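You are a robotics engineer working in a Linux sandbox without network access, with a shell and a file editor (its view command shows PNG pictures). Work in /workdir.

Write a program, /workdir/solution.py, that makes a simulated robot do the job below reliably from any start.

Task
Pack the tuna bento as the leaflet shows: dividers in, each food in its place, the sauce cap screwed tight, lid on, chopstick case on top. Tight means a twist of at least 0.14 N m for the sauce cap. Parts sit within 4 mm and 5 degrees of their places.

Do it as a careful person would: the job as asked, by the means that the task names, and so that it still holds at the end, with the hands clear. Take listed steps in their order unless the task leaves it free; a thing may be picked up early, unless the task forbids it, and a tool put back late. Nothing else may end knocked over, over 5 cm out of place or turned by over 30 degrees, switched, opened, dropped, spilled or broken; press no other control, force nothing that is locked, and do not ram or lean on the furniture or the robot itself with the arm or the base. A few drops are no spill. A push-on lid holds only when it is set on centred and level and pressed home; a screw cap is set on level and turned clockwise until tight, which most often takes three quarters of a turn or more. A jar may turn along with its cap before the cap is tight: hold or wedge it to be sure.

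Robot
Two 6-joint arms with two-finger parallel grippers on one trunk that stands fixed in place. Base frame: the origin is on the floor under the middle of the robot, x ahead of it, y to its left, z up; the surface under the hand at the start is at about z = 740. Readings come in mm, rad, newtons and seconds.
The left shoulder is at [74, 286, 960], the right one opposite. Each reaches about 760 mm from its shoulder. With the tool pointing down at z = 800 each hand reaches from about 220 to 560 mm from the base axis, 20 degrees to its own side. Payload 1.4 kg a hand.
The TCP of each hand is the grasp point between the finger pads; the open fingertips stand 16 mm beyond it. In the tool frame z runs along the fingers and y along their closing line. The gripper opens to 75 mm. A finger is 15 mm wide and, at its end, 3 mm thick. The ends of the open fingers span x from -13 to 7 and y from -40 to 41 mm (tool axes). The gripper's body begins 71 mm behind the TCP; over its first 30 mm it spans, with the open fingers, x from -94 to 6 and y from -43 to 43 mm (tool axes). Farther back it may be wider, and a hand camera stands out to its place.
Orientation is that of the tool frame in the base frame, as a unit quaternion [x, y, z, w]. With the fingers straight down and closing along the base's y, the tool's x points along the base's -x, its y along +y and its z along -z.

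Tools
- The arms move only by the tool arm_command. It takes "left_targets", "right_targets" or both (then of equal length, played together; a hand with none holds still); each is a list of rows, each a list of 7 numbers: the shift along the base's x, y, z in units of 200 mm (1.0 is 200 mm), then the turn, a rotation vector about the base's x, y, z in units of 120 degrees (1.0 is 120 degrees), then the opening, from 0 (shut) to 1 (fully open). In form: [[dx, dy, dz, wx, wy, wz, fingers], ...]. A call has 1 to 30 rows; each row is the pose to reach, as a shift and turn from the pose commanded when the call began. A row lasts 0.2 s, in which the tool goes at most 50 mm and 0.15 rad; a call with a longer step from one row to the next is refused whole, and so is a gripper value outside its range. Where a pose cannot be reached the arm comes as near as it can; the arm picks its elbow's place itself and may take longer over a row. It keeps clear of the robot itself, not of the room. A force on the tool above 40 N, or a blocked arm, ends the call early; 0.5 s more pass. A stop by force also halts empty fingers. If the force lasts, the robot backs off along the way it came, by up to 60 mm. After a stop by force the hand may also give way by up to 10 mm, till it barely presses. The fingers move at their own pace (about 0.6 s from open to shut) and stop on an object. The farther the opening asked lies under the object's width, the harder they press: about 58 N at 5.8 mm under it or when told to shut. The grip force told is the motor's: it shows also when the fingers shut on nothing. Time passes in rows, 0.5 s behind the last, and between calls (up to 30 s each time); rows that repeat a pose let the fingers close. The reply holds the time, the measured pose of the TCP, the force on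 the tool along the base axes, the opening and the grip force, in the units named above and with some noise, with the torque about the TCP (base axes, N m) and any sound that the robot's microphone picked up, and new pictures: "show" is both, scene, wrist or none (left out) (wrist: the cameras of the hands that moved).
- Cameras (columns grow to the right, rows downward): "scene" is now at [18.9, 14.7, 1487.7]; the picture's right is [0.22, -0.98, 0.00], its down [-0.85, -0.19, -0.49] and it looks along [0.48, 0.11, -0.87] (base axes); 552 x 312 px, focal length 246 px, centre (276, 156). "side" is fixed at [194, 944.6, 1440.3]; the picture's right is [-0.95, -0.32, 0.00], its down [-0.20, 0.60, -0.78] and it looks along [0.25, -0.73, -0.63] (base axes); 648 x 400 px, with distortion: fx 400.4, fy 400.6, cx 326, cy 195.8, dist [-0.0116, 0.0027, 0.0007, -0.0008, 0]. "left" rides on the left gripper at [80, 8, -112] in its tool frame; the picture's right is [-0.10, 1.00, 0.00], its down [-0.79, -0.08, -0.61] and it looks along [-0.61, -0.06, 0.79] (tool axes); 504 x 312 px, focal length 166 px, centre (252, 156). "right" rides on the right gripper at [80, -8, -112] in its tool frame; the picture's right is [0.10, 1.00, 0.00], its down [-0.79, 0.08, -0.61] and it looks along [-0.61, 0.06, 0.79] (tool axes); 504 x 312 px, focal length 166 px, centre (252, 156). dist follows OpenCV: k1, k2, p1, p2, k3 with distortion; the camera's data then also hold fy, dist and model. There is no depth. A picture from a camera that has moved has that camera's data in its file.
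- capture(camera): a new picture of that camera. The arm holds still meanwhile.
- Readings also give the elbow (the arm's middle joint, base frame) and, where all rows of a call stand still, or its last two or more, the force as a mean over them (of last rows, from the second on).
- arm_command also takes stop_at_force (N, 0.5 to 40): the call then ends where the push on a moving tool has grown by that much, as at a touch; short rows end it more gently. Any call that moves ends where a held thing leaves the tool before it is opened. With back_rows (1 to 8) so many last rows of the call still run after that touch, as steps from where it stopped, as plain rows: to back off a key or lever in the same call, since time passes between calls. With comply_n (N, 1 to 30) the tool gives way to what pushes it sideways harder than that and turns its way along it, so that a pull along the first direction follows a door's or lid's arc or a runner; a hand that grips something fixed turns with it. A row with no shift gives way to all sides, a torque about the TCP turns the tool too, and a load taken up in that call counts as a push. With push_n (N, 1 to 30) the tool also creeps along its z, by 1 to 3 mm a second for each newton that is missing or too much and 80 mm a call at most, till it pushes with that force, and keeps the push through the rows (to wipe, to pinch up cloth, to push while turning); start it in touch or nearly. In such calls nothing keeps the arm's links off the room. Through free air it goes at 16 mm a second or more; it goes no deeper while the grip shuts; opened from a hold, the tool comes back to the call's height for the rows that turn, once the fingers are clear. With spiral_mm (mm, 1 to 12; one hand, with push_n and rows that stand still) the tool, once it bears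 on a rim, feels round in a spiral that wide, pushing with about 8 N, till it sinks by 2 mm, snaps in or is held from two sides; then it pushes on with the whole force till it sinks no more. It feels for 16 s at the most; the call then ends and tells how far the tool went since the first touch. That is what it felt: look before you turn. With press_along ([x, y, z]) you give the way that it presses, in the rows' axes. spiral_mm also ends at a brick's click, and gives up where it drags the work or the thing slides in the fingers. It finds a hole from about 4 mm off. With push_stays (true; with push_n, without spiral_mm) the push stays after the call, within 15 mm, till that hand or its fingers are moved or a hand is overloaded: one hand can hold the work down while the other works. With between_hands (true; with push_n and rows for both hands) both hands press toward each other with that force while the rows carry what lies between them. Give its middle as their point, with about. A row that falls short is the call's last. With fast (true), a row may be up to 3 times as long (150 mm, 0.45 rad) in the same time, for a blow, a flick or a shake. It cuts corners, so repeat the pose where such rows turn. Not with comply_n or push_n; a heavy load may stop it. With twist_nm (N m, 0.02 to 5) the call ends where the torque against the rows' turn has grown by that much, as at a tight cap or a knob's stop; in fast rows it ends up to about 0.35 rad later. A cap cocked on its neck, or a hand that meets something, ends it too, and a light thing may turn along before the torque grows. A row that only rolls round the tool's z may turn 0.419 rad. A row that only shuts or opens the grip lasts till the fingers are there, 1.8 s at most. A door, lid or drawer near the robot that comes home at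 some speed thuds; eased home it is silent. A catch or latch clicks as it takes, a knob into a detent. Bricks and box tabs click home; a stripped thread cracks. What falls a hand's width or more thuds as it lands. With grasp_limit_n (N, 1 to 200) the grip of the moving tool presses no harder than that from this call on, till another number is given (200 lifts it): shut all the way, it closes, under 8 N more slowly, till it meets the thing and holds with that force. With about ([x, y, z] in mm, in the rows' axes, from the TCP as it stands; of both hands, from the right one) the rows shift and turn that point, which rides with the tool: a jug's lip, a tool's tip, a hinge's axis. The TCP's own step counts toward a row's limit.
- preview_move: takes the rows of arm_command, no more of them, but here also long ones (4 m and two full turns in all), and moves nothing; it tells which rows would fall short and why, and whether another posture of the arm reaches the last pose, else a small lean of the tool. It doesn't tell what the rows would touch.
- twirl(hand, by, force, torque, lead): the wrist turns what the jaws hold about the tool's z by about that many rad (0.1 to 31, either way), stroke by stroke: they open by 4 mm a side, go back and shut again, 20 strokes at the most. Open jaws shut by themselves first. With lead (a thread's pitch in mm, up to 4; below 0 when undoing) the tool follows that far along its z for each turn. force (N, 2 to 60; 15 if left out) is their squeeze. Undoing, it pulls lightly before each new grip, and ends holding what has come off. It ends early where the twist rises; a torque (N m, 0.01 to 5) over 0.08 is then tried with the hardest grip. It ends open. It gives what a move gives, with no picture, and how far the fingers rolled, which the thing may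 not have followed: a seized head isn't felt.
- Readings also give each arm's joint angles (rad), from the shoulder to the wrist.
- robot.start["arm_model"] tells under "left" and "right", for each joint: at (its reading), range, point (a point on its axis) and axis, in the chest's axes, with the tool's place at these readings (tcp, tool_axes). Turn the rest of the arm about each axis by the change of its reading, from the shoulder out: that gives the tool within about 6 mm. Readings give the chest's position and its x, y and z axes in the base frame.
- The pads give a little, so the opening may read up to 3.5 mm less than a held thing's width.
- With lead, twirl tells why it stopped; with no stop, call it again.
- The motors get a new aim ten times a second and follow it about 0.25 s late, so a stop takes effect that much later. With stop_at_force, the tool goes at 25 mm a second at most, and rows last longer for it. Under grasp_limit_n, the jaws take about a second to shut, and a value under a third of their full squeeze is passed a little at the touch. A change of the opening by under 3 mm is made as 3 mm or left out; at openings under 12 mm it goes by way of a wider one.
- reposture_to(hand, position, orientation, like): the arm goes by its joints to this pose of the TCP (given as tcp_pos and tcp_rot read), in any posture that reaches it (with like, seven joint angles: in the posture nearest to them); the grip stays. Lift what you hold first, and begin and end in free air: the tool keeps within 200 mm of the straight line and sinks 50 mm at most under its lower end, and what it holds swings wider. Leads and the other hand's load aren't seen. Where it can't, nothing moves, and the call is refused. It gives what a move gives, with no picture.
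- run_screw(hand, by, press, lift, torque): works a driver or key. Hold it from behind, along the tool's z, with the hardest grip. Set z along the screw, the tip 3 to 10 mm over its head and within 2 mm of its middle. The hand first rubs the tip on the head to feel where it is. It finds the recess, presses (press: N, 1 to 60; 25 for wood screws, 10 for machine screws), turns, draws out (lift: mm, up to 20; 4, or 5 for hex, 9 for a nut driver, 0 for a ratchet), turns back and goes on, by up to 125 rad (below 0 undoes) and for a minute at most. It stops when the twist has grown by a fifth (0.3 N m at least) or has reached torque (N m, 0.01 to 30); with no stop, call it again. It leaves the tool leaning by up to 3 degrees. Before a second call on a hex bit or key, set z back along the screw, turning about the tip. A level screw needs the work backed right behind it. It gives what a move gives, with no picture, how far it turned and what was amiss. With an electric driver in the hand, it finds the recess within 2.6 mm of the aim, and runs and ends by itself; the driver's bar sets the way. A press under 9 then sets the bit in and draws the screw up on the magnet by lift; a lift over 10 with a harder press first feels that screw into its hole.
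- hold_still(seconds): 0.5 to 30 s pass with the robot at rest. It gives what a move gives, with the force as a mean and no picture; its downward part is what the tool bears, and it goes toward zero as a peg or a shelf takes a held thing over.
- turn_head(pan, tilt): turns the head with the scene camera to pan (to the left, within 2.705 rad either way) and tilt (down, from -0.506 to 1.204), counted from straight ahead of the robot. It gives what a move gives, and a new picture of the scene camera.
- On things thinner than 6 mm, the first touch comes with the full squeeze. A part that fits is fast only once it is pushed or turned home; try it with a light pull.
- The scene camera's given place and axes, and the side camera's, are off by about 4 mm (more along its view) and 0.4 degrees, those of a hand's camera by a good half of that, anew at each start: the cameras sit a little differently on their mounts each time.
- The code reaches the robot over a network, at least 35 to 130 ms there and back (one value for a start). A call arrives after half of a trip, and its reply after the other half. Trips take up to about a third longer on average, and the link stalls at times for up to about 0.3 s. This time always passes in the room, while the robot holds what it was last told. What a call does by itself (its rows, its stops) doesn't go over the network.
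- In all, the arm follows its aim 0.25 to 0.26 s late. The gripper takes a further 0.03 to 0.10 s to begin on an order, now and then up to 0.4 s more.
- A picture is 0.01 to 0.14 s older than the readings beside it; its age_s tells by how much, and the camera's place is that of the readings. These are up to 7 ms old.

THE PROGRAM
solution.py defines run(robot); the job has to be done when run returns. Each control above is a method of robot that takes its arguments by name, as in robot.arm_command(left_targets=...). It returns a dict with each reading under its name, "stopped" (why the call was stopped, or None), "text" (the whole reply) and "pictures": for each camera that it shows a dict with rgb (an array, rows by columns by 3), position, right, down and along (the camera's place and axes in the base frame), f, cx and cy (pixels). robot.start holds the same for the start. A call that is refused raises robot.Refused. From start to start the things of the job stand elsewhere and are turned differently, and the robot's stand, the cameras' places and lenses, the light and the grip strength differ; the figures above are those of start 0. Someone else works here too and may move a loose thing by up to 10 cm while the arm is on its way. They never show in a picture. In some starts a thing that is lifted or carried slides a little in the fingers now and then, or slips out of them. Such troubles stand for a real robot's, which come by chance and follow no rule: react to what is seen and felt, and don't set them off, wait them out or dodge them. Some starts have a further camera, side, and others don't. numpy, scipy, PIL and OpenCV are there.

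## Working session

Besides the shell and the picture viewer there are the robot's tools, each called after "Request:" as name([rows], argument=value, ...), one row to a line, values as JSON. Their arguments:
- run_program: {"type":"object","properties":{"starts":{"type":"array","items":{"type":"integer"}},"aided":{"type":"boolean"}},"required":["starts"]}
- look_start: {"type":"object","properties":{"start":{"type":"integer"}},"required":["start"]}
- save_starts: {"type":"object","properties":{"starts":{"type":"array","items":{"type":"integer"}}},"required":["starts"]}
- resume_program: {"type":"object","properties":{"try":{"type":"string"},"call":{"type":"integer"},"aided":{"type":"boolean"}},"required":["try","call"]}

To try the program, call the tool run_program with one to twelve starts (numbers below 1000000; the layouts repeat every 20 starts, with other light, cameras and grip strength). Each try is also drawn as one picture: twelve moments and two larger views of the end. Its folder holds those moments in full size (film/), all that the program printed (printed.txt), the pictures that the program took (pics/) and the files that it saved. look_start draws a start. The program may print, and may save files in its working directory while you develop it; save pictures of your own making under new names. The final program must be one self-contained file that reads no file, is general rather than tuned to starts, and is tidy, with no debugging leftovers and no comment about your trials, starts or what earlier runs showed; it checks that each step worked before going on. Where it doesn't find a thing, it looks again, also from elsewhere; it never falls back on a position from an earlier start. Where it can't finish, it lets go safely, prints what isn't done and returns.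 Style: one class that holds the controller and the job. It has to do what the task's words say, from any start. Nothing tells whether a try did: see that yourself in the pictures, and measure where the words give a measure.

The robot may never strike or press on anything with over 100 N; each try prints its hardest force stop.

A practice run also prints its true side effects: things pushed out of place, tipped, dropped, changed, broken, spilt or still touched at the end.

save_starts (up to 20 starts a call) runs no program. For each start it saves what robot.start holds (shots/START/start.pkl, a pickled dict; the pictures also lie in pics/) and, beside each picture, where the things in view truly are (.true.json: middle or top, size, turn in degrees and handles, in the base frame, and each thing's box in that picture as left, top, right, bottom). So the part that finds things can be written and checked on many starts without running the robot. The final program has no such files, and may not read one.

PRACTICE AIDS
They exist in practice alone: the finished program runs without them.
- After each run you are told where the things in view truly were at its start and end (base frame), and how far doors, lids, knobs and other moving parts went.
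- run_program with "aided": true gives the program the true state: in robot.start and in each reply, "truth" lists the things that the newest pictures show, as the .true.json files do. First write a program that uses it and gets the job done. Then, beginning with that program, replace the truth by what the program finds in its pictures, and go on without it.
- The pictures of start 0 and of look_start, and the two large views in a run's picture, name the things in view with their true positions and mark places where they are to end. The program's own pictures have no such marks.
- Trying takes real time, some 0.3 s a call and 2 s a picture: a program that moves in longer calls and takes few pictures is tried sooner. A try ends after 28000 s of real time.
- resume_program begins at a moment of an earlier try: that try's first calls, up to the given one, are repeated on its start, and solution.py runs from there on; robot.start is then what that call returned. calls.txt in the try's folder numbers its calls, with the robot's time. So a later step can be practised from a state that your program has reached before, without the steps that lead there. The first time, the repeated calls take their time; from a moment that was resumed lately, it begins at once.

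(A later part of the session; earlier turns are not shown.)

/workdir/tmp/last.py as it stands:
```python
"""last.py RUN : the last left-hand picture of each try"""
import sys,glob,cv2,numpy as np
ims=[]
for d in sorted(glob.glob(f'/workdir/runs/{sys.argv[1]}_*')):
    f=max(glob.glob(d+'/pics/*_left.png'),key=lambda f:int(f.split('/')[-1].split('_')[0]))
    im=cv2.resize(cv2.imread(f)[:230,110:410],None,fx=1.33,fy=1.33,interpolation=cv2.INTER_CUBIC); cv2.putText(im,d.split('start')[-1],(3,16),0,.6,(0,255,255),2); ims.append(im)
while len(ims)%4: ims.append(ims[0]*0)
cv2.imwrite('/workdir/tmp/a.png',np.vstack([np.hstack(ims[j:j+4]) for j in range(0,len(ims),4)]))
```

View /workdir/tmp/a.png

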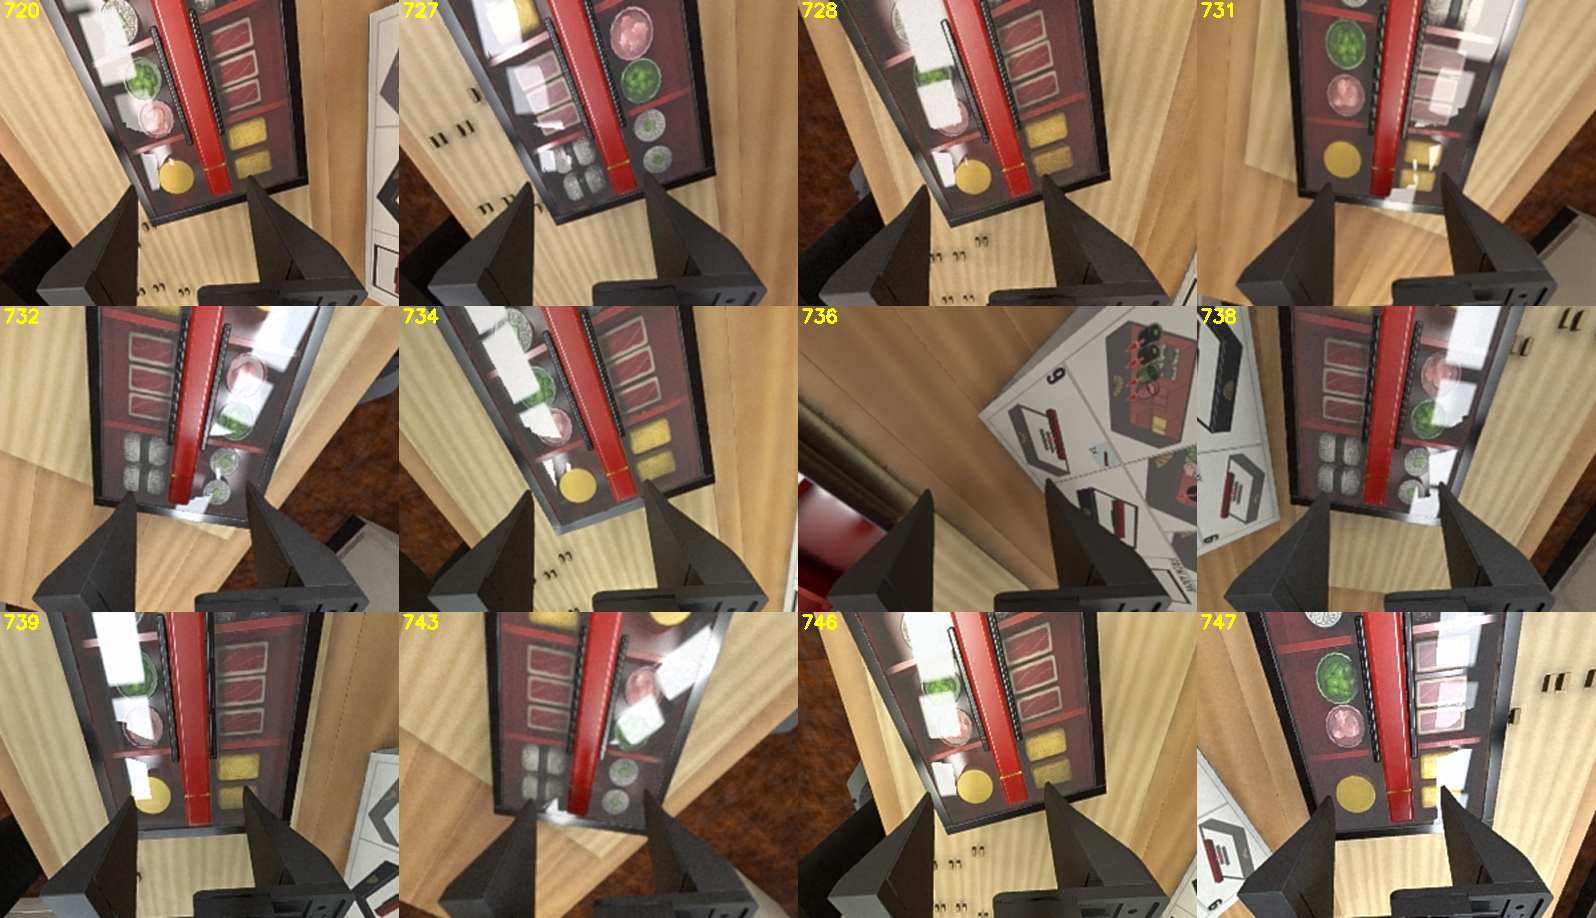

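Request:
run_program(starts=[756,767,768,750,761,762,773,774,765,769,777,779])

```text
start 756: the program ran to its end; ended at 1898 s after 1087 calls; force stops 0; side effects: none; picture: runs/073_start756/film.png
truly, at the start (base frame, mm): bento box middle [520.0, 48.0, 777.0], turned -112.0 degrees; long divider middle [343.0, 20.0, 767.0], turned -90.0 degrees; bento lid middle [396.0, 412.0, 761.0], turned -96.0 degrees; short divider middle [305.0, 20.0, 767.0], turned -90.0 degrees; short divider middle [267.0, 20.0, 767.0], turned -90.0 degrees; rice ball middle [562.0, -166.0, 764.0], turned -125.0 degrees; omelette slice middle [480.0, -277.0, 761.0], turned 84.0 degrees; cucumber roll middle [442.0, -201.0, 762.0], turned -15.0 degrees; rice ball middle [589.0, -358.0, 760.0], turned -62.0 degrees; omelette slice middle [510.0, -365.0, 761.0], turned -90.0 degrees; cucumber roll middle [258.0, -274.0, 762.0], turned -25.0 degrees; seared tuna slice middle [228.0, -378.0, 751.0], turned -179.0 degrees; seared tuna slice middle [421.0, -321.0, 758.0], turned -69.0 degrees; seared tuna slice middle [405.0, -375.0, 758.0], turned -65.0 degrees; bean cup middle [225.0, -215.0, 758.0], turned 17.0 degrees; ginger cup middle [346.0, -155.0, 763.0], turned 117.0 degrees
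truly, at the end (base frame, mm): bento box middle [455.0, 290.0, 777.0], turned -90.0 degrees; long divider middle [455.0, 290.0, 777.0], turned -90.0 degrees; bento lid middle [456.0, 289.0, 810.0], turned 90.0 degrees; short divider middle [455.0, 330.0, 777.0], turned 0.0 degrees; short divider middle [455.0, 249.0, 777.0], turned 0.0 degrees; rice ball middle [497.0, 387.0, 774.0], turned -90.0 degrees; omelette slice middle [499.0, 225.0, 771.0], turned 90.0 degrees; cucumber roll middle [413.0, 352.0, 772.0], turned -105.0 degrees; rice ball middle [497.0, 352.0, 774.0], turned 90.0 degrees; omelette slice middle [497.0, 192.0, 771.0], turned 91.0 degrees; cucumber roll middle [411.0, 386.0, 772.0], turned -56.0 degrees; seared tuna slice middle [498.0, 314.0, 768.0], turned 90.0 degrees; seared tuna slice middle [498.0, 266.0, 768.0], turned 90.0 degrees; seared tuna slice middle [498.0, 289.0, 768.0], turned 90.0 degrees; bean cup middle [413.0, 309.0, 773.0], turned -115.0 degrees; ginger cup middle [412.0, 272.0, 773.0], turned 86.0 degrees
The bento is packed.

start 767: the program ran to its end; ended at 1717 s after 1073 calls; force stops 0; side effects: none; picture: runs/073_start767/film.png
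truly, at the start (base frame, mm): bento box middle [541.0, 205.0, 777.0], turned 71.0 degrees; long divider middle [386.0, 221.0, 767.0], turned -89.0 degrees; bento lid middle [442.0, 655.0, 761.0], turned -97.0 degrees; short divider middle [348.0, 221.0, 767.0], turned -89.0 degrees; short divider middle [310.0, 220.0, 767.0], turned -89.0 degrees; rice ball middle [538.0, -6.0, 764.0], turned 19.0 degrees; omelette slice middle [490.0, -179.0, 761.0], turned -167.0 degrees; cucumber roll middle [328.0, -101.0, 762.0], turned 112.0 degrees; rice ball middle [644.0, 12.0, 755.0], turned -162.0 degrees; omelette slice middle [440.0, -184.0, 761.0], turned 24.0 degrees; cucumber roll middle [294.0, -26.0, 762.0], turned 102.0 degrees; seared tuna slice middle [401.0, -62.0, 758.0], turned -88.0 degrees; seared tuna slice middle [469.0, -58.0, 758.0], turned -69.0 degrees; seared tuna slice middle [478.0, -122.0, 758.0], turned -89.0 degrees; bean cup middle [596.0, -231.0, 758.0], turned -122.0 degrees; ginger cup middle [373.0, -214.0, 763.0], turned 157.0 degrees
truly, at the end (base frame, mm): bento box middle [498.0, 266.0, 777.0], turned 91.0 degrees; long divider middle [499.0, 267.0, 777.0], turned -89.0 degrees; bento lid middle [499.0, 267.0, 810.0], turned 91.0 degrees; short divider middle [499.0, 307.0, 777.0], turned 1.0 degrees; short divider middle [500.0, 226.0, 777.0], turned 1.0 degrees; rice ball middle [457.0, 168.0, 774.0], turned 90.0 degrees; omelette slice middle [452.0, 363.0, 771.0], turned -90.0 degrees; cucumber roll middle [542.0, 204.0, 772.0], turned 140.0 degrees; rice ball middle [456.0, 203.0, 773.0], turned 90.0 degrees; omelette slice middle [452.0, 329.0, 771.0], turned 91.0 degrees; cucumber roll middle [543.0, 169.0, 772.0],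 turned -47.0 degrees; seared tuna slice middle [456.0, 243.0, 768.0], turned -89.0 degrees; seared tuna slice middle [455.0, 291.0, 768.0], turned 91.0 degrees; seared tuna slice middle [457.0, 267.0, 768.0], turned -90.0 degrees; bean cup middle [542.0, 247.0, 773.0], turned 144.0 degrees; ginger cup middle [542.0, 285.0, 773.0], turned 128.0 degrees
The bento is packed.

start 768: the program ran to its end; ended at 1972 s after 1187 calls; force stops 0; side effects: none; picture: runs/073_start768/film.png
truly, at the start (base frame, mm): bento box middle [614.0, 114.0, 775.0], turned -171.0 degrees; long divider middle [443.0, 120.0, 767.0], turned -90.0 degrees; bento lid middle [503.0, 538.0, 761.0], turned 150.0 degrees; short divider middle [405.0, 120.0, 767.0], turned -90.0 degrees; short divider middle [367.0, 120.0, 767.0], turned -90.0 degrees; rice ball middle [701.0, -94.0, 754.0], turned 81.0 degrees; omelette slice middle [610.0, -205.0, 761.0], turned -90.0 degrees; cucumber roll middle [356.0, -77.0, 762.0], turned -100.0 degrees; rice ball middle [704.0, -297.0, 754.0], turned 11.0 degrees; omelette slice middle [579.0, -286.0, 761.0], turned 30.0 degrees; cucumber roll middle [380.0, -11.0, 762.0], turned -110.0 degrees; seared tuna slice middle [444.0, -332.0, 754.0], turned 123.0 degrees; seared tuna slice middle [550.0, -157.0, 758.0], turned 51.0 degrees; seared tuna slice middle [526.0, -294.0, 758.0], turned 21.0 degrees; bean cup middle [532.0, -59.0, 763.0], turned -96.0 degrees; ginger cup middle [321.0, 9.0, 757.0], turned -8.0 degrees
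truly, at the end (base frame, mm): bento box middle [469.0, 399.0, 777.0], turned -76.0 degrees; long divider middle [469.0, 399.0, 777.0], turned -76.0 degrees; bento lid middle [470.0, 399.0, 810.0], turned -76.0 degrees; short divider middle [460.0, 439.0, 777.0], turned 14.0 degrees; short divider middle [479.0, 360.0, 777.0], turned 14.0 degrees; rice ball middle [487.0, 504.0, 774.0], turned -76.0 degrees; omelette slice middle [525.0, 348.0, 771.0], turned 104.0 degrees; cucumber roll middle [413.0, 448.0, 772.0], turned -76.0 degrees; rice ball middle [494.0, 469.0, 774.0], turned 104.0 degrees; omelette slice middle [534.0, 315.0, 771.0], turned -76.0 degrees; cucumber roll middle [405.0, 483.0, 772.0], turned -35.0 degrees; seared tuna slice middle [517.0, 387.0, 768.0], turned -76.0 degrees; seared tuna slice middle [506.0, 433.0, 768.0], turned 104.0 degrees; seared tuna slice middle [511.0, 410.0, 768.0], turned 104.0 degrees; bean cup middle [425.0, 406.0, 773.0], turned -65.0 degrees; ginger cup middle [432.0, 371.0, 773.0], turned 22.0 degrees
placing the tuna: the tuna does not get down to its place
The bento is packed.

start 750: the program ran to its end; ended at 2437 s after 1430 calls; force stops 0; side effects: none; picture: runs/073_start750/film.png
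truly, at the start (base frame, mm): bento box middle [625.0, 52.0, 777.0], turned -91.0 degrees; long divider middle [498.0, 53.0, 767.0], turned -91.0 degrees; bento lid middle [534.0, 442.0, 761.0], turned 82.0 degrees; short divider middle [460.0, 53.0, 767.0], turned -91.0 degrees; short divider middle [422.0, 54.0, 767.0], turned -91.0 degrees; rice ball middle [643.0, -121.0, 764.0], turned 156.0 degrees; omelette slice middle [560.0, -352.0, 761.0], turned 30.0 degrees; cucumber roll middle [383.0, -68.0, 758.0], turned -99.0 degrees; rice ball middle [738.0, -346.0, 754.0], turned 3.0 degrees; omelette slice middle [625.0, -345.0, 761.0], turned 129.0 degrees; cucumber roll middle [480.0, -173.0, 762.0], turned -135.0 degrees; seared tuna slice middle [579.0, -129.0, 758.0], turned -114.0 degrees; seared tuna slice middle [553.0, -285.0, 758.0], turned 39.0 degrees; seared tuna slice middle [653.0, -281.0, 758.0], turned 8.0 degrees; bean cup middle [443.0, -258.0, 763.0], turned -95.0 degrees; ginger cup middle [392.0, -255.0, 763.0], turned 175.0 degrees
truly, at the end (base frame, mm): bento box middle [500.0, 352.0, 777.0], turned -90.0 degrees; long divider middle [500.0, 351.0, 777.0], turned 90.0 degrees; bento lid middle [499.0, 353.0, 810.0], turned 90.0 degrees; short divider middle [500.0, 392.0, 777.0], turned -2.0 degrees; short divider middle [501.0, 311.0, 777.0], turned 0.0 degrees; rice ball middle [543.0, 450.0, 774.0], turned -91.0 degrees; omelette slice middle [542.0, 288.0, 771.0], turned -91.0 degrees; cucumber roll middle [458.0, 449.0, 772.0], turned -176.0 degrees; rice ball middle [543.0, 413.0, 774.0], turned 89.0 degrees; omelette slice middle [544.0, 254.0, 771.0], turned 90.0 degrees; cucumber roll middle [458.0, 413.0, 772.0],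 turned 134.0 degrees; seared tuna slice middle [541.0, 377.0, 768.0], turned 89.0 degrees; seared tuna slice middle [543.0, 326.0, 768.0], turned 89.0 degrees; seared tuna slice middle [542.0, 350.0, 768.0], turned 89.0 degrees; bean cup middle [459.0, 369.0, 773.0], turned 54.0 degrees; ginger cup middle [457.0, 333.0, 773.0], turned 83.0 degrees
placing the rice ball: the fingers do not get round the rice ball
placing the roll: the roll slipped out of the fingers
placing the lid: the divided box is not where it was
placing the lid: the divided box is not where it was
The bento is packed.

start 761: the program ran to its end; ended at 1776 s after 1074 calls; force stops 0; side effects: none; picture: runs/073_start761/film.png
truly, at the start (base frame, mm): bento box middle [482.0, 255.0, 777.0], turned 80.0 degrees; long divider middle [343.0, 170.0, 767.0], turned -90.0 degrees; bento lid middle [364.0, 567.0, 761.0], turned -178.0 degrees; short divider middle [305.0, 170.0, 767.0], turned -90.0 degrees; short divider middle [267.0, 170.0, 767.0], turned -90.0 degrees; rice ball middle [608.0, -26.0, 754.0], turned 62.0 degrees; omelette slice middle [510.0, -155.0, 761.0], turned -90.0 degrees; cucumber roll middle [329.0, -116.0, 762.0], turned -41.0 degrees; rice ball middle [589.0, -168.0, 754.0], turned 172.0 degrees; omelette slice middle [396.0, -182.0, 761.0], turned -70.0 degrees; cucumber roll middle [460.0, -284.0, 757.0], turned 36.0 degrees; seared tuna slice middle [306.0, -287.0, 753.0], turned 54.0 degrees; seared tuna slice middle [430.0, -115.0, 758.0], turned -90.0 degrees; seared tuna slice middle [456.0, -175.0, 758.0], turned -3.0 degrees; bean cup middle [322.0, -199.0, 763.0], turned -81.0 degrees; ginger cup middle [280.0, -23.0,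 763.0], turned -59.0 degrees
truly, at the end (base frame, mm): bento box middle [459.0, 307.0, 777.0], turned 90.0 degrees; long divider middle [460.0, 307.0, 777.0], turned -90.0 degrees; bento lid middle [459.0, 307.0, 810.0], turned -90.0 degrees; short divider middle [460.0, 348.0, 777.0], turned 0.0 degrees; short divider middle [459.0, 266.0, 777.0], turned 0.0 degrees; rice ball middle [417.0, 210.0, 774.0], turned 90.0 degrees; omelette slice middle [418.0, 404.0, 771.0], turned 90.0 degrees; cucumber roll middle [502.0, 210.0, 772.0], turned 43.0 degrees; rice ball middle [417.0, 245.0, 774.0], turned -90.0 degrees; omelette slice middle [417.0, 370.0, 771.0], turned -90.0 degrees; cucumber roll middle [502.0, 244.0, 772.0], turned 20.0 degrees; seared tuna slice middle [416.0, 330.0, 768.0], turned 90.0 degrees; seared tuna slice middle [416.0, 283.0, 768.0], turned -90.0 degrees; seared tuna slice middle [417.0, 308.0, 768.0], turned -90.0 degrees; bean cup middle [502.0, 287.0, 773.0], turned -80.0 degrees; ginger cup middle [504.0, 324.0, 773.0], turned 168.0 degrees
placing the case: the fingers do not get round the case
The bento is packed.

start 762: the program ran to its end; ended at 2027 s after 1102 calls; force stops 0; side effects: none; picture: runs/073_start762/film.png
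truly, at the start (base frame, mm): bento box middle [511.0, 63.0, 775.0], turned 166.0 degrees; long divider middle [343.0, 20.0, 767.0], turned -90.0 degrees; bento lid middle [440.0, 440.0, 761.0], turned 128.0 degrees; short divider middle [305.0, 20.0, 767.0], turned -90.0 degrees; short divider middle [267.0, 20.0, 767.0], turned -90.0 degrees; rice ball middle [586.0, -246.0, 754.0], turned -179.0 degrees; omelette slice middle [506.0, -267.0, 761.0], turned -69.0 degrees; cucumber roll middle [288.0, -438.0, 756.0], turned 46.0 degrees; rice ball middle [502.0, -103.0, 764.0], turned -106.0 degrees; omelette slice middle [540.0, -323.0, 761.0], turned -22.0 degrees; cucumber roll middle [419.0, -438.0, 756.0], turned -163.0 degrees; seared tuna slice middle [252.0, -195.0, 758.0], turned 42.0 degrees; seared tuna slice middle [388.0, -266.0, 758.0], turned 99.0 degrees; seared tuna slice middle [415.0, -386.0, 758.0], turned 88.0 degrees; bean cup middle [275.0, -375.0, 763.0], turned -39.0 degrees; ginger cup middle [352.0, -336.0, 763.0], turned -116.0 degrees
truly, at the end (base frame, mm): bento box middle [458.0, 307.0, 777.0], turned -90.0 degrees; long divider middle [459.0, 308.0, 777.0], turned 90.0 degrees; bento lid middle [459.0, 306.0, 810.0], turned -90.0 degrees; short divider middle [459.0, 267.0, 777.0], turned 0.0 degrees; short divider middle [458.0, 349.0, 777.0], turned 0.0 degrees; rice ball middle [499.0, 368.0, 774.0], turned 91.0 degrees; omelette slice middle [501.0, 243.0, 771.0], turned -89.0 degrees; cucumber roll middle [414.0, 405.0, 772.0], turned 73.0 degrees; rice ball middle [500.0, 404.0, 774.0], turned -89.0 degrees; omelette slice middle [502.0, 210.0, 771.0], turned 90.0 degrees; cucumber roll middle [415.0, 369.0, 772.0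], turned 54.0 degrees; seared tuna slice middle [499.0, 330.0, 768.0], turned -90.0 degrees; seared tuna slice middle [501.0, 284.0, 768.0], turned -90.0 degrees; seared tuna slice middle [501.0, 308.0, 768.0], turned 90.0 degrees; bean cup middle [415.0, 326.0, 773.0], turned 109.0 degrees; ginger cup middle [415.0, 288.0, 773.0], turned -100.0 degrees
The bento is packed.

start 773: the program ran to its end; ended at 2124 s after 1200 calls; force stops 0; side effects: none; picture: runs/073_start773/film.png
truly, at the start (base frame, mm): bento box middle [506.0, 69.0, 775.0], turned -13.0 degrees; long divider middle [343.0, 20.0, 767.0], turned -90.0 degrees; bento lid middle [418.0, 441.0, 761.0], turned -178.0 degrees; short divider middle [305.0, 20.0, 767.0], turned -90.0 degrees; short divider middle [267.0, 20.0, 767.0], turned -90.0 degrees; rice ball middle [596.0, -368.0, 755.0], turned 5.0 degrees; omelette slice middle [486.0, -332.0, 761.0], turned 89.0 degrees; cucumber roll middle [440.0, -143.0, 762.0], turned -164.0 degrees; rice ball middle [602.0, -179.0, 754.0], turned -78.0 degrees; omelette slice middle [517.0, -395.0, 761.0], turned -95.0 degrees; cucumber roll middle [357.0, -343.0, 762.0], turned 163.0 degrees; seared tuna slice middle [369.0, -142.0, 758.0], turned 101.0 degrees; seared tuna slice middle [430.0, -265.0, 758.0], turned -90.0 degrees; seared tuna slice middle [430.0, -325.0, 758.0], turned -90.0 degrees; bean cup middle [287.0, -280.0, 763.0], turned 65.0 degrees; ginger cup middle [427.0, -433.0, 758.0], turned 48.0 degrees
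truly, at the end (base frame, mm): bento box middle [462.0, 276.0, 777.0], turned 90.0 degrees; long divider middle [462.0, 277.0, 777.0], turned 90.0 degrees; bento lid middle [461.0, 277.0, 810.0], turned -90.0 degrees; short divider middle [462.0, 236.0, 777.0], turned 0.0 degrees; short divider middle [462.0, 317.0, 777.0], turned 0.0 degrees; rice ball middle [419.0, 215.0, 774.0], turned 89.0 degrees; omelette slice middle [419.0, 341.0, 771.0], turned -90.0 degrees; cucumber roll middle [506.0, 179.0, 772.0], turned 150.0 degrees; rice ball middle [419.0, 178.0, 774.0], turned 90.0 degrees; omelette slice middle [419.0, 375.0, 771.0], turned 90.0 degrees; cucumber roll middle [505.0, 214.0, 772.0], turned 135.0 degrees; seared tuna slice middle [419.0, 252.0, 768.0], turned 88.0 degrees; seared tuna slice middle [419.0, 301.0, 768.0], turned -90.0 degrees; seared tuna slice middle [419.0, 277.0, 768.0], turned -90.0 degrees; bean cup middle [504.0, 257.0, 773.0], turned -114.0 degrees; ginger cup middle [506.0, 294.0, 773.0], turned 142.0 degrees
placing the case: the case slipped out of the fingers
The bento is packed.

start 774: the program ran to its end; ended at 1918 s after 1146 calls; force stops 0; side effects: none; picture: runs/073_start774/film.png
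truly, at the start (base frame, mm): bento box middle [500.0, 11.0, 775.0], turned 174.0 degrees; long divider middle [338.0, 29.0, 767.0], turned -91.0 degrees; bento lid middle [437.0, 419.0, 761.0], turned -103.0 degrees; short divider middle [300.0, 30.0, 767.0], turned -91.0 degrees; short divider middle [262.0, 30.0, 767.0], turned -91.0 degrees; rice ball middle [559.0, -200.0, 764.0], turned -158.0 degrees; omelette slice middle [520.0, -284.0, 761.0], turned 77.0 degrees; cucumber roll middle [344.0, -139.0, 762.0], turned 119.0 degrees; rice ball middle [573.0, -395.0, 761.0], turned -107.0 degrees; omelette slice middle [501.0, -357.0, 761.0], turned -91.0 degrees; cucumber roll middle [256.0, -367.0, 762.0], turned 25.0 degrees; seared tuna slice middle [397.0, -218.0, 758.0], turned 31.0 degrees; seared tuna slice middle [414.0, -318.0, 758.0], turned 40.0 degrees; seared tuna slice middle [425.0, -392.0, 758.0], turned 94.0 degrees; bean cup middle [342.0, -296.0, 763.0], turned -91.0 degrees; ginger cup middle [311.0, -424.0, 758.0], turned 99.0 degrees
truly, at the end (base frame, mm): bento box middle [457.0, 300.0, 777.0], turned -90.0 degrees; long divider middle [458.0, 300.0, 777.0], turned 90.0 degrees; bento lid middle [457.0, 300.0, 810.0], turned 90.0 degrees; short divider middle [458.0, 259.0, 777.0], turned 0.0 degrees; short divider middle [458.0, 341.0, 777.0], turned 0.0 degrees; rice ball middle [500.0, 399.0, 774.0], turned -90.0 degrees; omelette slice middle [500.0, 235.0, 771.0], turned 90.0 degrees; cucumber roll middle [413.0, 400.0, 772.0], turned -165.0 degrees; rice ball middle [499.0, 362.0, 774.0], turned 90.0 degrees; omelette slice middle [500.0, 201.0, 771.0], turned 90.0 degrees; cucumber roll middle [413.0, 363.0, 772.0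], turned 45.0 degrees; seared tuna slice middle [500.0, 324.0, 768.0], turned 90.0 degrees; seared tuna slice middle [500.0, 275.0, 768.0], turned -90.0 degrees; seared tuna slice middle [500.0, 299.0, 768.0], turned -90.0 degrees; bean cup middle [413.0, 319.0, 773.0], turned -150.0 degrees; ginger cup middle [414.0, 280.0, 773.0], turned 124.0 degrees
The bento is packed.

start 765: the program ran to its end; ended at 2022 s after 1210 calls; force stops 0; side effects: none; picture: runs/073_start765/film.png
truly, at the start (base frame, mm): bento box middle [636.0, 55.0, 775.0], turned -81.0 degrees; long divider middle [443.0, 70.0, 767.0], turned -90.0 degrees; bento lid middle [483.0, 439.0, 761.0], turned 9.0 degrees; short divider middle [405.0, 70.0, 767.0], turned -90.0 degrees; short divider middle [367.0, 70.0, 767.0], turned -90.0 degrees; rice ball middle [610.0, -161.0, 764.0], turned 117.0 degrees; omelette slice middle [637.0, -243.0, 761.0], turned -17.0 degrees; cucumber roll middle [367.0, -297.0, 762.0], turned 114.0 degrees; rice ball middle [687.0, -306.0, 760.0], turned 68.0 degrees; omelette slice middle [610.0, -315.0, 761.0], turned -90.0 degrees; cucumber roll middle [645.0, -381.0, 758.0], turned 115.0 degrees; seared tuna slice middle [373.0, -55.0, 758.0], turned -73.0 degrees; seared tuna slice middle [530.0, -215.0, 758.0], turned -90.0 degrees; seared tuna slice middle [531.0, -306.0, 758.0], turned -148.0 degrees; bean cup middle [487.0, -108.0, 763.0], turned -155.0 degrees; ginger cup middle [437.0, -385.0, 758.0], turned 140.0 degrees
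truly, at the end (base frame, mm): bento box middle [494.0, 356.0, 777.0], turned -90.0 degrees; long divider middle [494.0, 356.0, 777.0], turned -91.0 degrees; bento lid middle [493.0, 357.0, 810.0], turned 89.0 degrees; short divider middle [494.0, 397.0, 777.0], turned 0.0 degrees; short divider middle [493.0, 316.0, 777.0], turned -1.0 degrees; rice ball middle [537.0, 454.0, 774.0], turned 90.0 degrees; omelette slice middle [537.0, 294.0, 771.0], turned -90.0 degrees; cucumber roll middle [451.0, 455.0, 772.0], turned 69.0 degrees; rice ball middle [536.0, 419.0, 774.0], turned -91.0 degrees; omelette slice middle [534.0, 259.0, 771.0], turned 89.0 degrees; cucumber roll middle [451.0, 420.0, 772.0], turned 18.0 degrees; seared tuna slice middle [536.0, 379.0, 768.0], turned -91.0 degrees; seared tuna slice middle [536.0, 331.0, 768.0], turned -90.0 degrees; seared tuna slice middle [536.0, 356.0, 768.0], turned -90.0 degrees; bean cup middle [450.0, 376.0, 773.0], turned 132.0 degrees; ginger cup middle [451.0, 337.0, 773.0], turned 45.0 degrees
placing the omelette: the fingers do not get round the omelette
The bento is packed.

start 769: the program ran to its end; ended at 3088 s after 1977 calls; force stops 0; side effects: none; picture: runs/073_start769/film.png
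truly, at the start (base frame, mm): bento box middle [594.0, 48.0, 777.0], turned 93.0 degrees; long divider middle [443.0, 20.0, 767.0], turned -90.0 degrees; bento lid middle [535.0, 408.0, 761.0], turned 70.0 degrees; short divider middle [405.0, 20.0, 767.0], turned -90.0 degrees; short divider middle [367.0, 20.0, 767.0], turned -90.0 degrees; rice ball middle [703.0, -304.0, 754.0], turned 133.0 degrees; omelette slice middle [610.0, -305.0, 761.0], turned -90.0 degrees; cucumber roll middle [367.0, -351.0, 762.0], turned -24.0 degrees; rice ball middle [558.0, -446.0, 755.0], turned -78.0 degrees; omelette slice middle [610.0, -365.0, 761.0], turned -90.0 degrees; cucumber roll middle [363.0, -148.0, 762.0], turned -31.0 degrees; seared tuna slice middle [439.0, -235.0, 758.0], turned 55.0 degrees; seared tuna slice middle [595.0, -262.0, 758.0], turned -70.0 degrees; seared tuna slice middle [531.0, -348.0, 758.0], turned -28.0 degrees; bean cup middle [657.0, -435.0, 758.0], turned 76.0 degrees; ginger cup middle [364.0, -214.0, 763.0], turned 103.0 degrees
truly, at the end (base frame, mm): bento box middle [479.0, 302.0, 777.0], turned 92.0 degrees; long divider middle [479.0, 303.0, 777.0], turned -88.0 degrees; bento lid middle [478.0, 303.0, 810.0], turned 92.0 degrees; short divider middle [478.0, 343.0, 777.0], turned 1.0 degrees; short divider middle [480.0, 263.0, 777.0], turned 2.0 degrees; rice ball middle [436.0, 239.0, 774.0], turned 92.0 degrees; omelette slice middle [432.0, 366.0, 771.0], turned 92.0 degrees; cucumber roll middle [524.0, 242.0, 772.0], turned -142.0 degrees; rice ball middle [438.0, 204.0, 774.0], turned -88.0 degrees; omelette slice middle [434.0, 400.0, 771.0], turned 92.0 degrees; cucumber roll middle [525.0, 206.0, 772.0],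 turned -1.0 degrees; seared tuna slice middle [436.0, 277.0, 768.0], turned 92.0 degrees; seared tuna slice middle [434.0, 324.0, 768.0], turned -88.0 degrees; seared tuna slice middle [435.0, 300.0, 768.0], turned 92.0 degrees; bean cup middle [521.0, 285.0, 773.0], turned 5.0 degrees; ginger cup middle [521.0, 322.0, 773.0], turned -135.0 degrees
sealing the pot: the cap is not where it was
placing the case: the case is not where it was
placing the case: the fingers did not close on the case as they should
placing the case: the fingers did not close on the case as they should
placing the case: the fingers did not close on the case as they should
placing the case: the fingers did not close on the case as they should
The bento is packed.

start 777: the program ran to its end; ended at 2308 s after 1297 calls; force stops 0; side effects: none; picture: runs/073_start777/film.png
truly, at the start (base frame, mm): bento box middle [566.0, 81.0, 777.0], turned -90.0 degrees; long divider middle [439.0, 81.0, 767.0], turned -90.0 degrees; bento lid middle [506.0, 452.0, 761.0], turned 178.0 degrees; short divider middle [401.0, 81.0, 767.0], turned -90.0 degrees; short divider middle [363.0, 81.0, 767.0], turned -90.0 degrees; rice ball middle [689.0, -221.0, 759.0], turned -92.0 degrees; omelette slice middle [551.0, -248.0, 761.0], turned -99.0 degrees; cucumber roll middle [337.0, -143.0, 762.0], turned 6.0 degrees; rice ball middle [700.0, -76.0, 754.0], turned 15.0 degrees; omelette slice middle [628.0, -291.0, 761.0], turned 112.0 degrees; cucumber roll middle [369.0, -334.0, 762.0], turned 0.0 degrees; seared tuna slice middle [342.0, -36.0, 758.0], turned 52.0 degrees; seared tuna slice middle [621.0, -227.0, 758.0], turned -69.0 degrees; seared tuna slice middle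 [532.0, -301.0, 758.0], turned 39.0 degrees; bean cup middle [470.0, -160.0, 763.0], turned 10.0 degrees; ginger cup middle [540.0, -358.0, 763.0], turned 2.0 degrees
truly, at the end (base frame, mm): bento box middle [468.0, 363.0, 777.0], turned -75.0 degrees; long divider middle [468.0, 363.0, 777.0], turned -76.0 degrees; bento lid middle [469.0, 363.0, 810.0], turned 105.0 degrees; short divider middle [458.0, 402.0, 777.0], turned 14.0 degrees; short divider middle [478.0, 325.0, 777.0], turned 14.0 degrees; rice ball middle [493.0, 435.0, 774.0], turned 105.0 degrees; omelette slice middle [526.0, 312.0, 771.0], turned -76.0 degrees; cucumber roll middle [403.0, 446.0, 772.0], turned 95.0 degrees; rice ball middle [484.0, 469.0, 774.0], turned -76.0 degrees; omelette slice middle [534.0, 279.0, 771.0], turned -76.0 degrees; cucumber roll middle [412.0, 413.0, 772.0], turned 30.0 degrees; seared tuna slice middle [503.0, 398.0, 768.0], turned -75.0 degrees; seared tuna slice middle [510.0, 374.0, 768.0], turned 105.0 degrees; seared tuna slice middle [516.0, 350.0, 768.0], turned -76.0 degrees; bean cup middle [422.0, 369.0, 773.0], turned -5.0 degrees; ginger cup middle [431.0, 335.0, 773.0], turned 129.0 degrees
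placing the bean cup: the fingers do not get round the bean cup
The bento is packed.

start 779: the program ran to its end; ended at 2109 s after 1289 calls; force stops 0; side effects: bento pot broken; picture: runs/073_start779/film.png
truly, at the start (base frame, mm): bento box middle [530.0, 31.0, 777.0], turned -103.0 degrees; long divider middle [393.0, 20.0, 767.0], turned -90.0 degrees; bento lid middle [517.0, 400.0, 761.0], turned -47.0 degrees; short divider middle [355.0, 20.0, 767.0], turned -90.0 degrees; short divider middle [317.0, 20.0, 767.0], turned -90.0 degrees; rice ball middle [627.0, -202.0, 763.0], turned 118.0 degrees; omelette slice middle [534.0, -299.0, 761.0], turned -84.0 degrees; cucumber roll middle [327.0, -154.0, 762.0], turned -73.0 degrees; rice ball middle [512.0, -448.0, 755.0], turned -71.0 degrees; omelette slice middle [560.0, -365.0, 761.0], turned -90.0 degrees; cucumber roll middle [446.0, -152.0, 762.0], turned 128.0 degrees; seared tuna slice middle [480.0, -205.0, 758.0], turned -90.0 degrees; seared tuna slice middle [444.0, -260.0, 758.0], turned 95.0 degrees; seared tuna slice middle [450.0, -347.0, 758.0], turned 157.0 degrees; bean cup middle [400.0, -305.0, 763.0], turned -90.0 degrees; ginger cup middle [400.0, -370.0, 763.0], turned -90.0 degrees
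truly, at the end (base frame, mm): bento box middle [495.0, 318.0, 777.0], turned -90.0 degrees; long divider middle [495.0, 318.0, 777.0], turned -90.0 degrees; bento lid middle [496.0, 318.0, 810.0], turned 90.0 degrees; short divider middle [496.0, 358.0, 777.0], turned 0.0 degrees; short divider middle [495.0, 278.0, 777.0], turned 0.0 degrees; rice ball middle [536.0, 418.0, 774.0], turned 88.0 degrees; omelette slice middle [538.0, 253.0, 771.0], turned -90.0 degrees; cucumber roll middle [453.0, 416.0, 772.0], turned 3.0 degrees; rice ball middle [537.0, 381.0, 774.0], turned -90.0 degrees; omelette slice middle [537.0, 221.0, 771.0], turned 90.0 degrees; cucumber roll middle [453.0, 380.0, 772.0], turned 143.0 degrees; seared tuna slice middle [537.0, 341.0, 768.0], turned -91.0 degrees; seared tuna slice middle [537.0, 292.0, 768.0], turned 90.0 degrees; seared tuna slice middle [537.0, 316.0, 768.0], turned 90.0 degrees; bean cup middle [452.0, 338.0, 773.0], turned -15.0 degrees; ginger cup middle [451.0, 300.0, 773.0], turned -75.0 degrees
The bento is packed.
```

```bash
cd /workdir && cat tmp/chk.py && head -2 tmp/r066.txt && ls runs/073_start779 && cat runs/073_start779/printed.txt && head -5 runs/073_start779/calls.txt && grep -n -i -E "twirl|twist|crack|sound" runs/073_start779/calls.txt | cut -c1-260 | head -40
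```

```text
"""chk.py FILE : offsets from the end reports (start, then x y yaw of box, long, lid, short, short, rice, omelette, roll, rice, omelette, roll, tuna x3, bean, ginger)"""
import sys,numpy as np
K='box long lid short short rice egg roll rice egg roll tuna tuna tuna bean ginger'.split()
P=dict(long=[(0,0)],lid=[(0,0)],short=[(-40,0),(40,0)],rice=[(-99,43),(-63,43)],egg=[(64,43),(98,43)],roll=[(-99,-43),(-63,-43)],tuna=[(-24.5,43),(0,43),(24.5,43)],bean=[(-18.75,-43)],ginger=[(18.75,-43)])
for l in open(sys.argv[1]):
    n,*v=l.split(); v=np.array(v,float).reshape(16,3); a=np.radians(v[0,2]); R=np.array([[np.cos(a),np.sin(a)],[-np.sin(a),np.cos(a)]]); out=[]
    for k,t in zip(K[1:],v[1:]):
        p=R@(t[:2]-v[0,:2]); d=min((p-q for q in P[k]),key=np.linalg.norm); yaw=(t[2]-v[0,2]+45)%90-45 if k not in('roll','bean','ginger') else 0
        out.append((np.linalg.norm(d),abs(yaw),k,d.round(1)))
    o=sorted(out,key=lambda o:-o[0]); print(n,'worst',*['%s %.1f %s'%(x[2],x[0],x[3]) for x in o[:2]],'| yaw %.0f'%max(x[1] for x in out))
701 457 306 90 457 307 -90 457 307 -90 457 347 0 457 267 0 415 209 90 414 403 -90 499 207 44 415 243 92 414 370 90 500 242 27 414 330 89 413 285 -93 413 308 88 500 289 -78 501 325 168
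702 458 305 -90 458 305 90 458 304 -90 458 265 0 458 345 0 500 366 90 501 241 90 414 402 166 501 402 90 499 207 90 416 365 -139 499 328 -91 500 279 -91 500 305 -90 416 323 -70 415 286 -103
calls.txt
film
film.png
pics
printed.txt
solution.py
The bento is packed.
1 1.3 s reposture_to
2 6.5 s arm_command
3 7.3 s reposture_to
4 10.4 s arm_command
5 11.5 s turn_head
```

```bash
cd /workdir && ls src && wc -l src/* && grep -n "def " src/*.py | grep -i -E "cap|pot|seal|screw|tight"
```

```text
00_head.py
05_arm.py
10_shapes.py
15_vision.py
16_room.py
17_match.py
18_grips.py
20_class.py
25_track.py
27_find.py
30_plan.py
35_hands.py
40_job.py
90_run.py
    75 src/00_head.py
   108 src/05_arm.py
   163 src/10_shapes.py
   305 src/15_vision.py
    55 src/16_room.py
   106 src/17_match.py
    96 src/18_grips.py
   179 src/20_class.py
   174 src/25_track.py
   308 src/27_find.py
   143 src/30_plan.py
   430 src/35_hands.py
   643 src/40_job.py
     4 src/90_run.py
  2789 total
src/27_find.py:223:    def likely_spots(self, thing, views, region):
src/40_job.py:205:    def sees_pot(self, goal):
src/40_job.py:244:    def reshape_pot(self, kind):
src/40_job.py:250:    def close_pot(self):
src/40_job.py:272:    def cap_came_off(self):
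src/40_job.py:280:    def seal_pot(self):
src/40_job.py:288:    def tighten(self):
src/40_job.py:313:    def hold_pot(self):
src/40_job.py:322:    def twist_tight(self, turned):
```

```bash
cd /workdir && cat > tmp/r073.txt <<'E'
756 455 290 -90 455 290 -90 456 289 90 455 330 0 455 249 0 497 387 -90 499 225 90 413 352 -105 497 352 90 497 192 91 411 386 -56 498 314 90 498 266 90 498 289 90 413 309 -115 412 272 86
767 498 266 91 499 267 -89 499 267 91 499 307 1 500 226 1 457 168 90 452 363 -90 542 204 140 456 203 90 452 329 91 543 169 -47 456 243 -89 455 291 91 457 267 -90 542 247 144 542 285 128
768 469 399 -76 469 399 -76 470 399 -76 460 439 14 479 360 14 487 504 -76 525 348 104 413 448 -76 494 469 104 534 315 -76 405 483 -35 517 387 -76 506 433 104 511 410 104 425 406 -65 432 371 22
750 500 352 -90 500 351 90 499 353 90 500 392 -2 501 311 0 543 450 -91 542 288 -91 458 449 -176 543 413 89 544 254 90 458 413 134 541 377 89 543 326 89 542 350 89 459 369 54 457 333 83
761 459 307 90 460 307 -90 459 307 -90 460 348 0 459 266 0 417 210 90 418 404 90 502 210 43 417 245 -90 417 370 -90 502 244 20 416 330 90 416 283 -90 417 308 -90 502 287 -80 504 324 168
762 458 307 -90 459 308 90 459 306 -90 459 267 0 458 349 0 499 368 91 501 243 -89 414 405 73 500 404 -89 502 210 90 415 369 54 499 330 -90 501 284 -90 501 308 90 415 326 109 415 288 -100
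773 462 276 90 462 277 90 461 277 -90 462 236 0 462 317 0 419 215 89 419 341 -90 506 179 150 419 178 90 419 375 90 505 214 135 419 252 88 419 301 -90 419 277 -90 504 257 -114 506 294 142
774 457 300 -90 458 300 90 457 300 90 458 259 0 458 341 0 500 399 -90 500 235 90 413 400 -165 499 362 90 500 201 90 413 363 45 500 324 90 500 275 -90 500 299 -90 413 319 -150 414 280 124
765 494 356 -90 494 356 -91 493 357 89 494 397 0 493 316 -1 537 454 90 537 294 -90 451 455 69 536 419 -91 534 259 89 451 420 18 536 379 -91 536 331 -90 536 356 -90 450 376 132 451 337 45
769 479 302 92 479 303 -88 478 303 92 478 343 1 480 263 2 436 239 92 432 366 92 524 242 -142 438 204 -88 434 400 92 525 206 -1 436 277 92 434 324 -88 435 300 92 521 285 5 521 322 -135
777 468 363 -75 468 363 -76 469 363 105 458 402 14 478 325 14 493 435 105 526 312 -76 403 446 95 484 469 -76 534 279 -76 412 413 30 503 398 -75 510 374 105 516 350 -76 422 369 -5 431 335 129
779 495 318 -90 495 318 -90 496 318 90 496 358 0 495 278 0 536 418 88 538 253 -90 453 416 3 537 381 -90 537 221 90 453 380 143 537 341 -91 537 292 90 537 316 90 452 338 -15 451 300 -75
E
python tmp/chk.py tmp/r073.txt; python tmp/last.py 073; sed -n 195,350p src/40_job.py
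```

```text
756 worst roll 3.2 [ 3. -1.] rice 2.2 [ 2. -1.] | yaw 1
767 worst tuna 2.7 [ 1.7 -2. ] tuna 2.3 [ 2.2 -0.6] | yaw 1
768 worst bean 2.4 [1.3 2. ] roll 2.4 [2.  1.2] | yaw 0
750 worst bean 2.7 [1.7 2. ] roll 2.2 [2. 1.] | yaw 2
761 worst ginger 2.7 [-1.7 -2. ] rice 2.2 [ 2. -1.] | yaw 0
762 worst rice 2.8 [ 2. -2.] tuna 2.5 [ 1.5 -2. ] | yaw 1
773 worst roll 2.2 [ 2. -1.] rice 2.0 [ 2. -0.] | yaw 2
774 worst short 1.4 [-1.  1.] short 1.4 [1. 1.] | yaw 0
765 worst egg 3.2 [-1. -3.] egg 2.0 [-2. -0.] | yaw 1
769 worst rice 2.9 [2.5 1.4] rice 2.7 [1.5 2.2] | yaw 1
777 worst roll 2.6 [2.  1.7] roll 1.9 [0.2 1.8] | yaw 1
779 worst tuna 2.2 [ 2. -1.] rice 2.2 [-1. -2.] | yaw 2
        """The cap's poses, clockwise, through the longest turn that the wrist can make at this goal."""
        goals = shift(*goal[:3, 3]) @ turn(2, np.arange(0, 2 * np.pi, 0.1))
        tools = self.over('left', goals, 'box', 0)
        costs, roll = self.awkwardness('left', tools), inverse('left', tools)[:, 5]
        easy = [k for k in np.argsort(-roll) if costs[k] < max(1.6, costs.min() + 1)]
        arc = max(np.split(easy, np.flatnonzero(np.diff(roll[easy]) < -0.3) + 1), key=len)
        if len(arc) < 8:
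            raise RuntimeError('the wrist cannot turn the cap there')
        return goals[arc]

    def sees_pot(self, goal):
        """Holds the cap over its goal, so that the camera looks past it, and tells whether the pot stands below."""
        self.reach('left', self.over('left', goal, 'box', 62) @ shift(x=-25))
        view = self.look_at_load('left', [self.box])
        for spread in (2, 7):
            self.loosen(self.pot, spread)
            if self.confirm(view, self.pot):
                return True
        return False

    def set_on(self, arc):
        """Hooks the cap's skirt over the neck on one side, draws the pot into line with it, and levels it.
        Returns a short piece of the arc that begins there."""
        def hooked(tilt, aside, up):
            pose = shift(*(self.pot.pose - arc[0])[:2, 3]) @ arc[first] @ heading
            return self.over('left', pose @ shift(0, side * aside) @ turn(0, -side * tilt) @ inv(heading), 'box', up)

        heading = turn(2, yaw_of(inv(self.cap.pose) @ FLIP))
        first, side = grid(np.arange(max(len(arc) - 17, 4)), [-1, 1])
        tools = np.array([hooked(0.25, 5.5, 16), hooked(0.25, 5.5, 0), hooked(0, -5, -3)])
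        hand = carry(tools, hand_points(self.arms['left'].width)[:, :3])
        room = distances(hand, self.solids([self.cap, self.pot])).min((0, 2))
        costs = self.awkwardness('left', tools).max(0) + 0.4 * (9 - room).clip(0)
        best = np.argmin(costs + 0.01 * first + 0.4 * (first + 18 - len(arc)).clip(0))
        first, side = first[best], side[best]
        self.reach('left', self.over('left', arc[first], 'box', 45))
        self.approach('left', hooked(0.25, 5.5, 16))
        self.aim('left', lambda: hooked(0.25, 5.5, 9), [self.box], FINE * [1, 1, 1, 2, 2, 3])
        for step in ((0.25, 5.5, 0), (0.25, -1, 0), (0, -1, -5)):
            self.approach('left', hooked(*step), 15)
        return arc[first:first + 18]

    def turn_down(self, arc):
        """Turns what the left hand holds along the arc, pressing so that the pot doesn't turn along too soon."""
        self.approach('left', self.over('left', arc[0], 'box', -22), 40)
        self.follow('left', self.joints_for('left', self.over('left', arc, 'box', -22)))
        self.approach('left', self.over('left', arc[-1], 'box', -3))
        self.withdraw('left', 65)

    def reshape_pot(self, kind):
        """The pot counts as one thing with its cap while that is on it."""
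        pot = self.pot
        rise = shift(z=SHAPES[kind].half[2] - pot.shape.half[2])
        pot.kind, pot.shape, pot.place = kind, SHAPES[kind], pot.place @ rise

    def close_pot(self):
        """Fetches the cap and turns it onto the pot's thread.  It has caught once the pot comes up with it."""
        cap, pot = self.cap, self.pot
        cap.place = shift(z=19.3) @ pot.place
        if self.fetch(cap) is None:
            return
        arc = self.stroke(cap.place)
        seen = self.sees_pot(arc[0])
        if seen and self.misfit(pot)[0] < 14:
            self.capping = True
            self.turn_down(self.set_on(arc))
        elif self.capping:
            self.reshape_pot('closed pot')
            self.assume(pot, self.where(cap) @ shift(z=-12), self.cov[np.ix_(cap.rows, cap.rows)], 'left')
            cap.pose, cap.holder, cap.ignored = None, None, True
            self.capping = pot.seated = False
            if not seen:
                self.reach('left', self.over('left', shift(z=-12) @ arc[0], 'box', 45))
                self.turn_down(shift(z=-12) @ arc)
        else:
            pot.doubtful = True

    def cap_came_off(self):
        cap, pot = self.cap, self.pot
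        self.assume(cap, self.where(pot) @ shift(z=12), self.cov[np.ix_(pot.rows, pot.rows)], 'left')
        self.reshape_pot('pot')
        self.assume(pot, self.where(self.box) @ pot.place, np.diag(FINE**2), 'box')
        pot.doubtful = pot.tumbled = True
        raise RuntimeError('the pot does not hang on the cap')

    def seal_pot(self):
        """One step towards having the pot in its place with the cap tight; True once it is so."""
        if self.pot.kind == 'closed pot' and not self.tight:
            self.tight = self.tighten()
        elif self.fill() and not self.tight:
            self.close_pot()
        return self.tight and all(map(self.sits, self.packed))

    def tighten(self):
        """Lifts the pot by its cap; the right hand holds it while the left one twists.  True once the cap is tight."""
        pot = self.pot
        if self.fetch(pot) is None:
            return False
        self.reach('left', forward('left', SHOWING))
        self.look_at_load('left')
        axis = shift(z=-12) @ turn(2, yaw_of(inv(pot.pose) @ FLIP)) @ FLIP
        body = self.where(pot) @ axis
        turned = lambda angle: body @ turn(2, angle) @ inv(axis) @ inv(pot.pose)
        grip = lambda back, lower=0: (self.where(pot) @ axis @ turn(2, -0.9) @ turn(1, -np.pi / 2)
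                                      @ shift(2.5 + lower, 0, -9 - back))
        self.approach('left', turned(-0.8))
        self.travel('right', self.joints_for('right', grip(130)), 62)
        try:
            for back, lower in ((60, 0), (30, 0), (0, 0), (0, 3), (0, 6)):
                self.approach('right', grip(back, lower))
                self.aim('right', lambda: grip(back, lower), [pot], FINE * (1.3 + back / 30), 2)
                if not back and self.hold_pot():
                    return self.twist_tight(turned)
            raise RuntimeError('the right hand does not find the pot under the cap')
        finally:
            self.fingers('right', 62)
            self.slide('right', self.tool('right') @ shift(z=-130), 90)

    def hold_pot(self):
        """Closes the right hand on the pot.  It opens again if it meets the cap, which is wider."""
        width = self.fingers('right', 0, grasp_limit_n=30)
        if width < 5:
            self.cap_came_off()
        if not 30 < width < 35.9:
            self.fingers('right', 62)
        return 30 < width < 35.9

    def twist_tight(self, turned):
        """Twists stroke by stroke, till the torque has stopped the wrist twice at about the same angle."""
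        stops = 0
        for _ in range(14):
            start = untwist(inv(turned(0)) @ self.tool('left'))[5]
            path = self.joints_for('left', turned(np.arange(start + 0.02, 0.1, 0.02)[:28]))
            stopped = not self.follow('left', path, twist_nm=TIGHT)
            now = untwist(inv(turned(0)) @ self.tool('left'))[5]
            stops = stops + 1 if stopped and (not stops or now - start < 0.2) else int(stopped)
            if stops == 2:
                return True
            if now > -0.3:
                self.fingers('right', 50)
                self.approach('left', turned(-0.8))
                if not self.hold_pot():
                    break
        return False

    # ------------------------------------------------------------ getting things within reach

    def stand(self, thing):
        """Moves a small thing to the board near the left hand: upright if that can be done, else half way there or
        as it lies.  Returns whether a hand could take it."""
        upward = lambda: resting_frame(thing.shape, self.where(thing))[:3, 2]
        aims = [(np.eye(3)[2], False, 0)] + [(np.eye(3)[0], False, 0)] * bool(upward()[2] < -0.5)
        best, bound = None, 22
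        for up, rough, extra in aims + [(upward(), True, 1 if upward()[2] > 0.5 else 6)]:
            goals = self.stands(thing, up)
            for hand in SIDE if bound > 4 or not rough else ():
```

```bash
cd /workdir && awk '{print $4}' runs/073_start779/calls.txt | sort | uniq -c; grep -n -v -E "arm_command$|capture$|preview_move$|reposture_to$|turn_head$" runs/073_start779/calls.txt | head -30; ls runs/073_start779/pics | wc -l; ls runs/073_start779/film; cat tmp/sheet.py
```

```text
    869 arm_command
    408 capture
      8 reposture_to
      1 turn_head
826
00_0s.png
01_57s.png
02_126s.png
03_197s.png
04_319s.png
05_497s.png
06_762s.png
07_991s.png
08_1225s.png
09_1439s.png
10_1777s.png
11_2109s.png
"""sheet.py RUN_S FROM TO [cam] [step] : pictures with these numbers"""
import sys,glob,cv2,numpy as np,json
d='/workdir/runs/'+sys.argv[1].replace('_','_start'); a,b=int(sys.argv[2]),int(sys.argv[3]); cam=(sys.argv[4:] or ['left'])[0]; st=int((sys.argv[5:] or [1])[0])
F={int(f.split('/')[-1].split('_')[0]):f for f in glob.glob(d+f'/pics/*{cam}.png')}
ims=[]
for k in sorted(F):
    if a<=k<=b:
        j=json.load(open(F[k][:-3]+'json')); p=j.get('camera',j)['position']
        im=cv2.resize(cv2.imread(F[k])[:260,70:440],(320,225),interpolation=cv2.INTER_AREA); cv2.putText(im,f'{k} {np.round(p).astype(int)}',(3,14),0,.5,(0,255,255),1); ims.append(im)
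ims=ims[::st]
while len(ims)%5: ims.append(ims[0]*0)
cv2.imwrite('/workdir/tmp/a.png',np.vstack([np.hstack(ims[j:j+5]) for j in range(0,len(ims),5)]))
```

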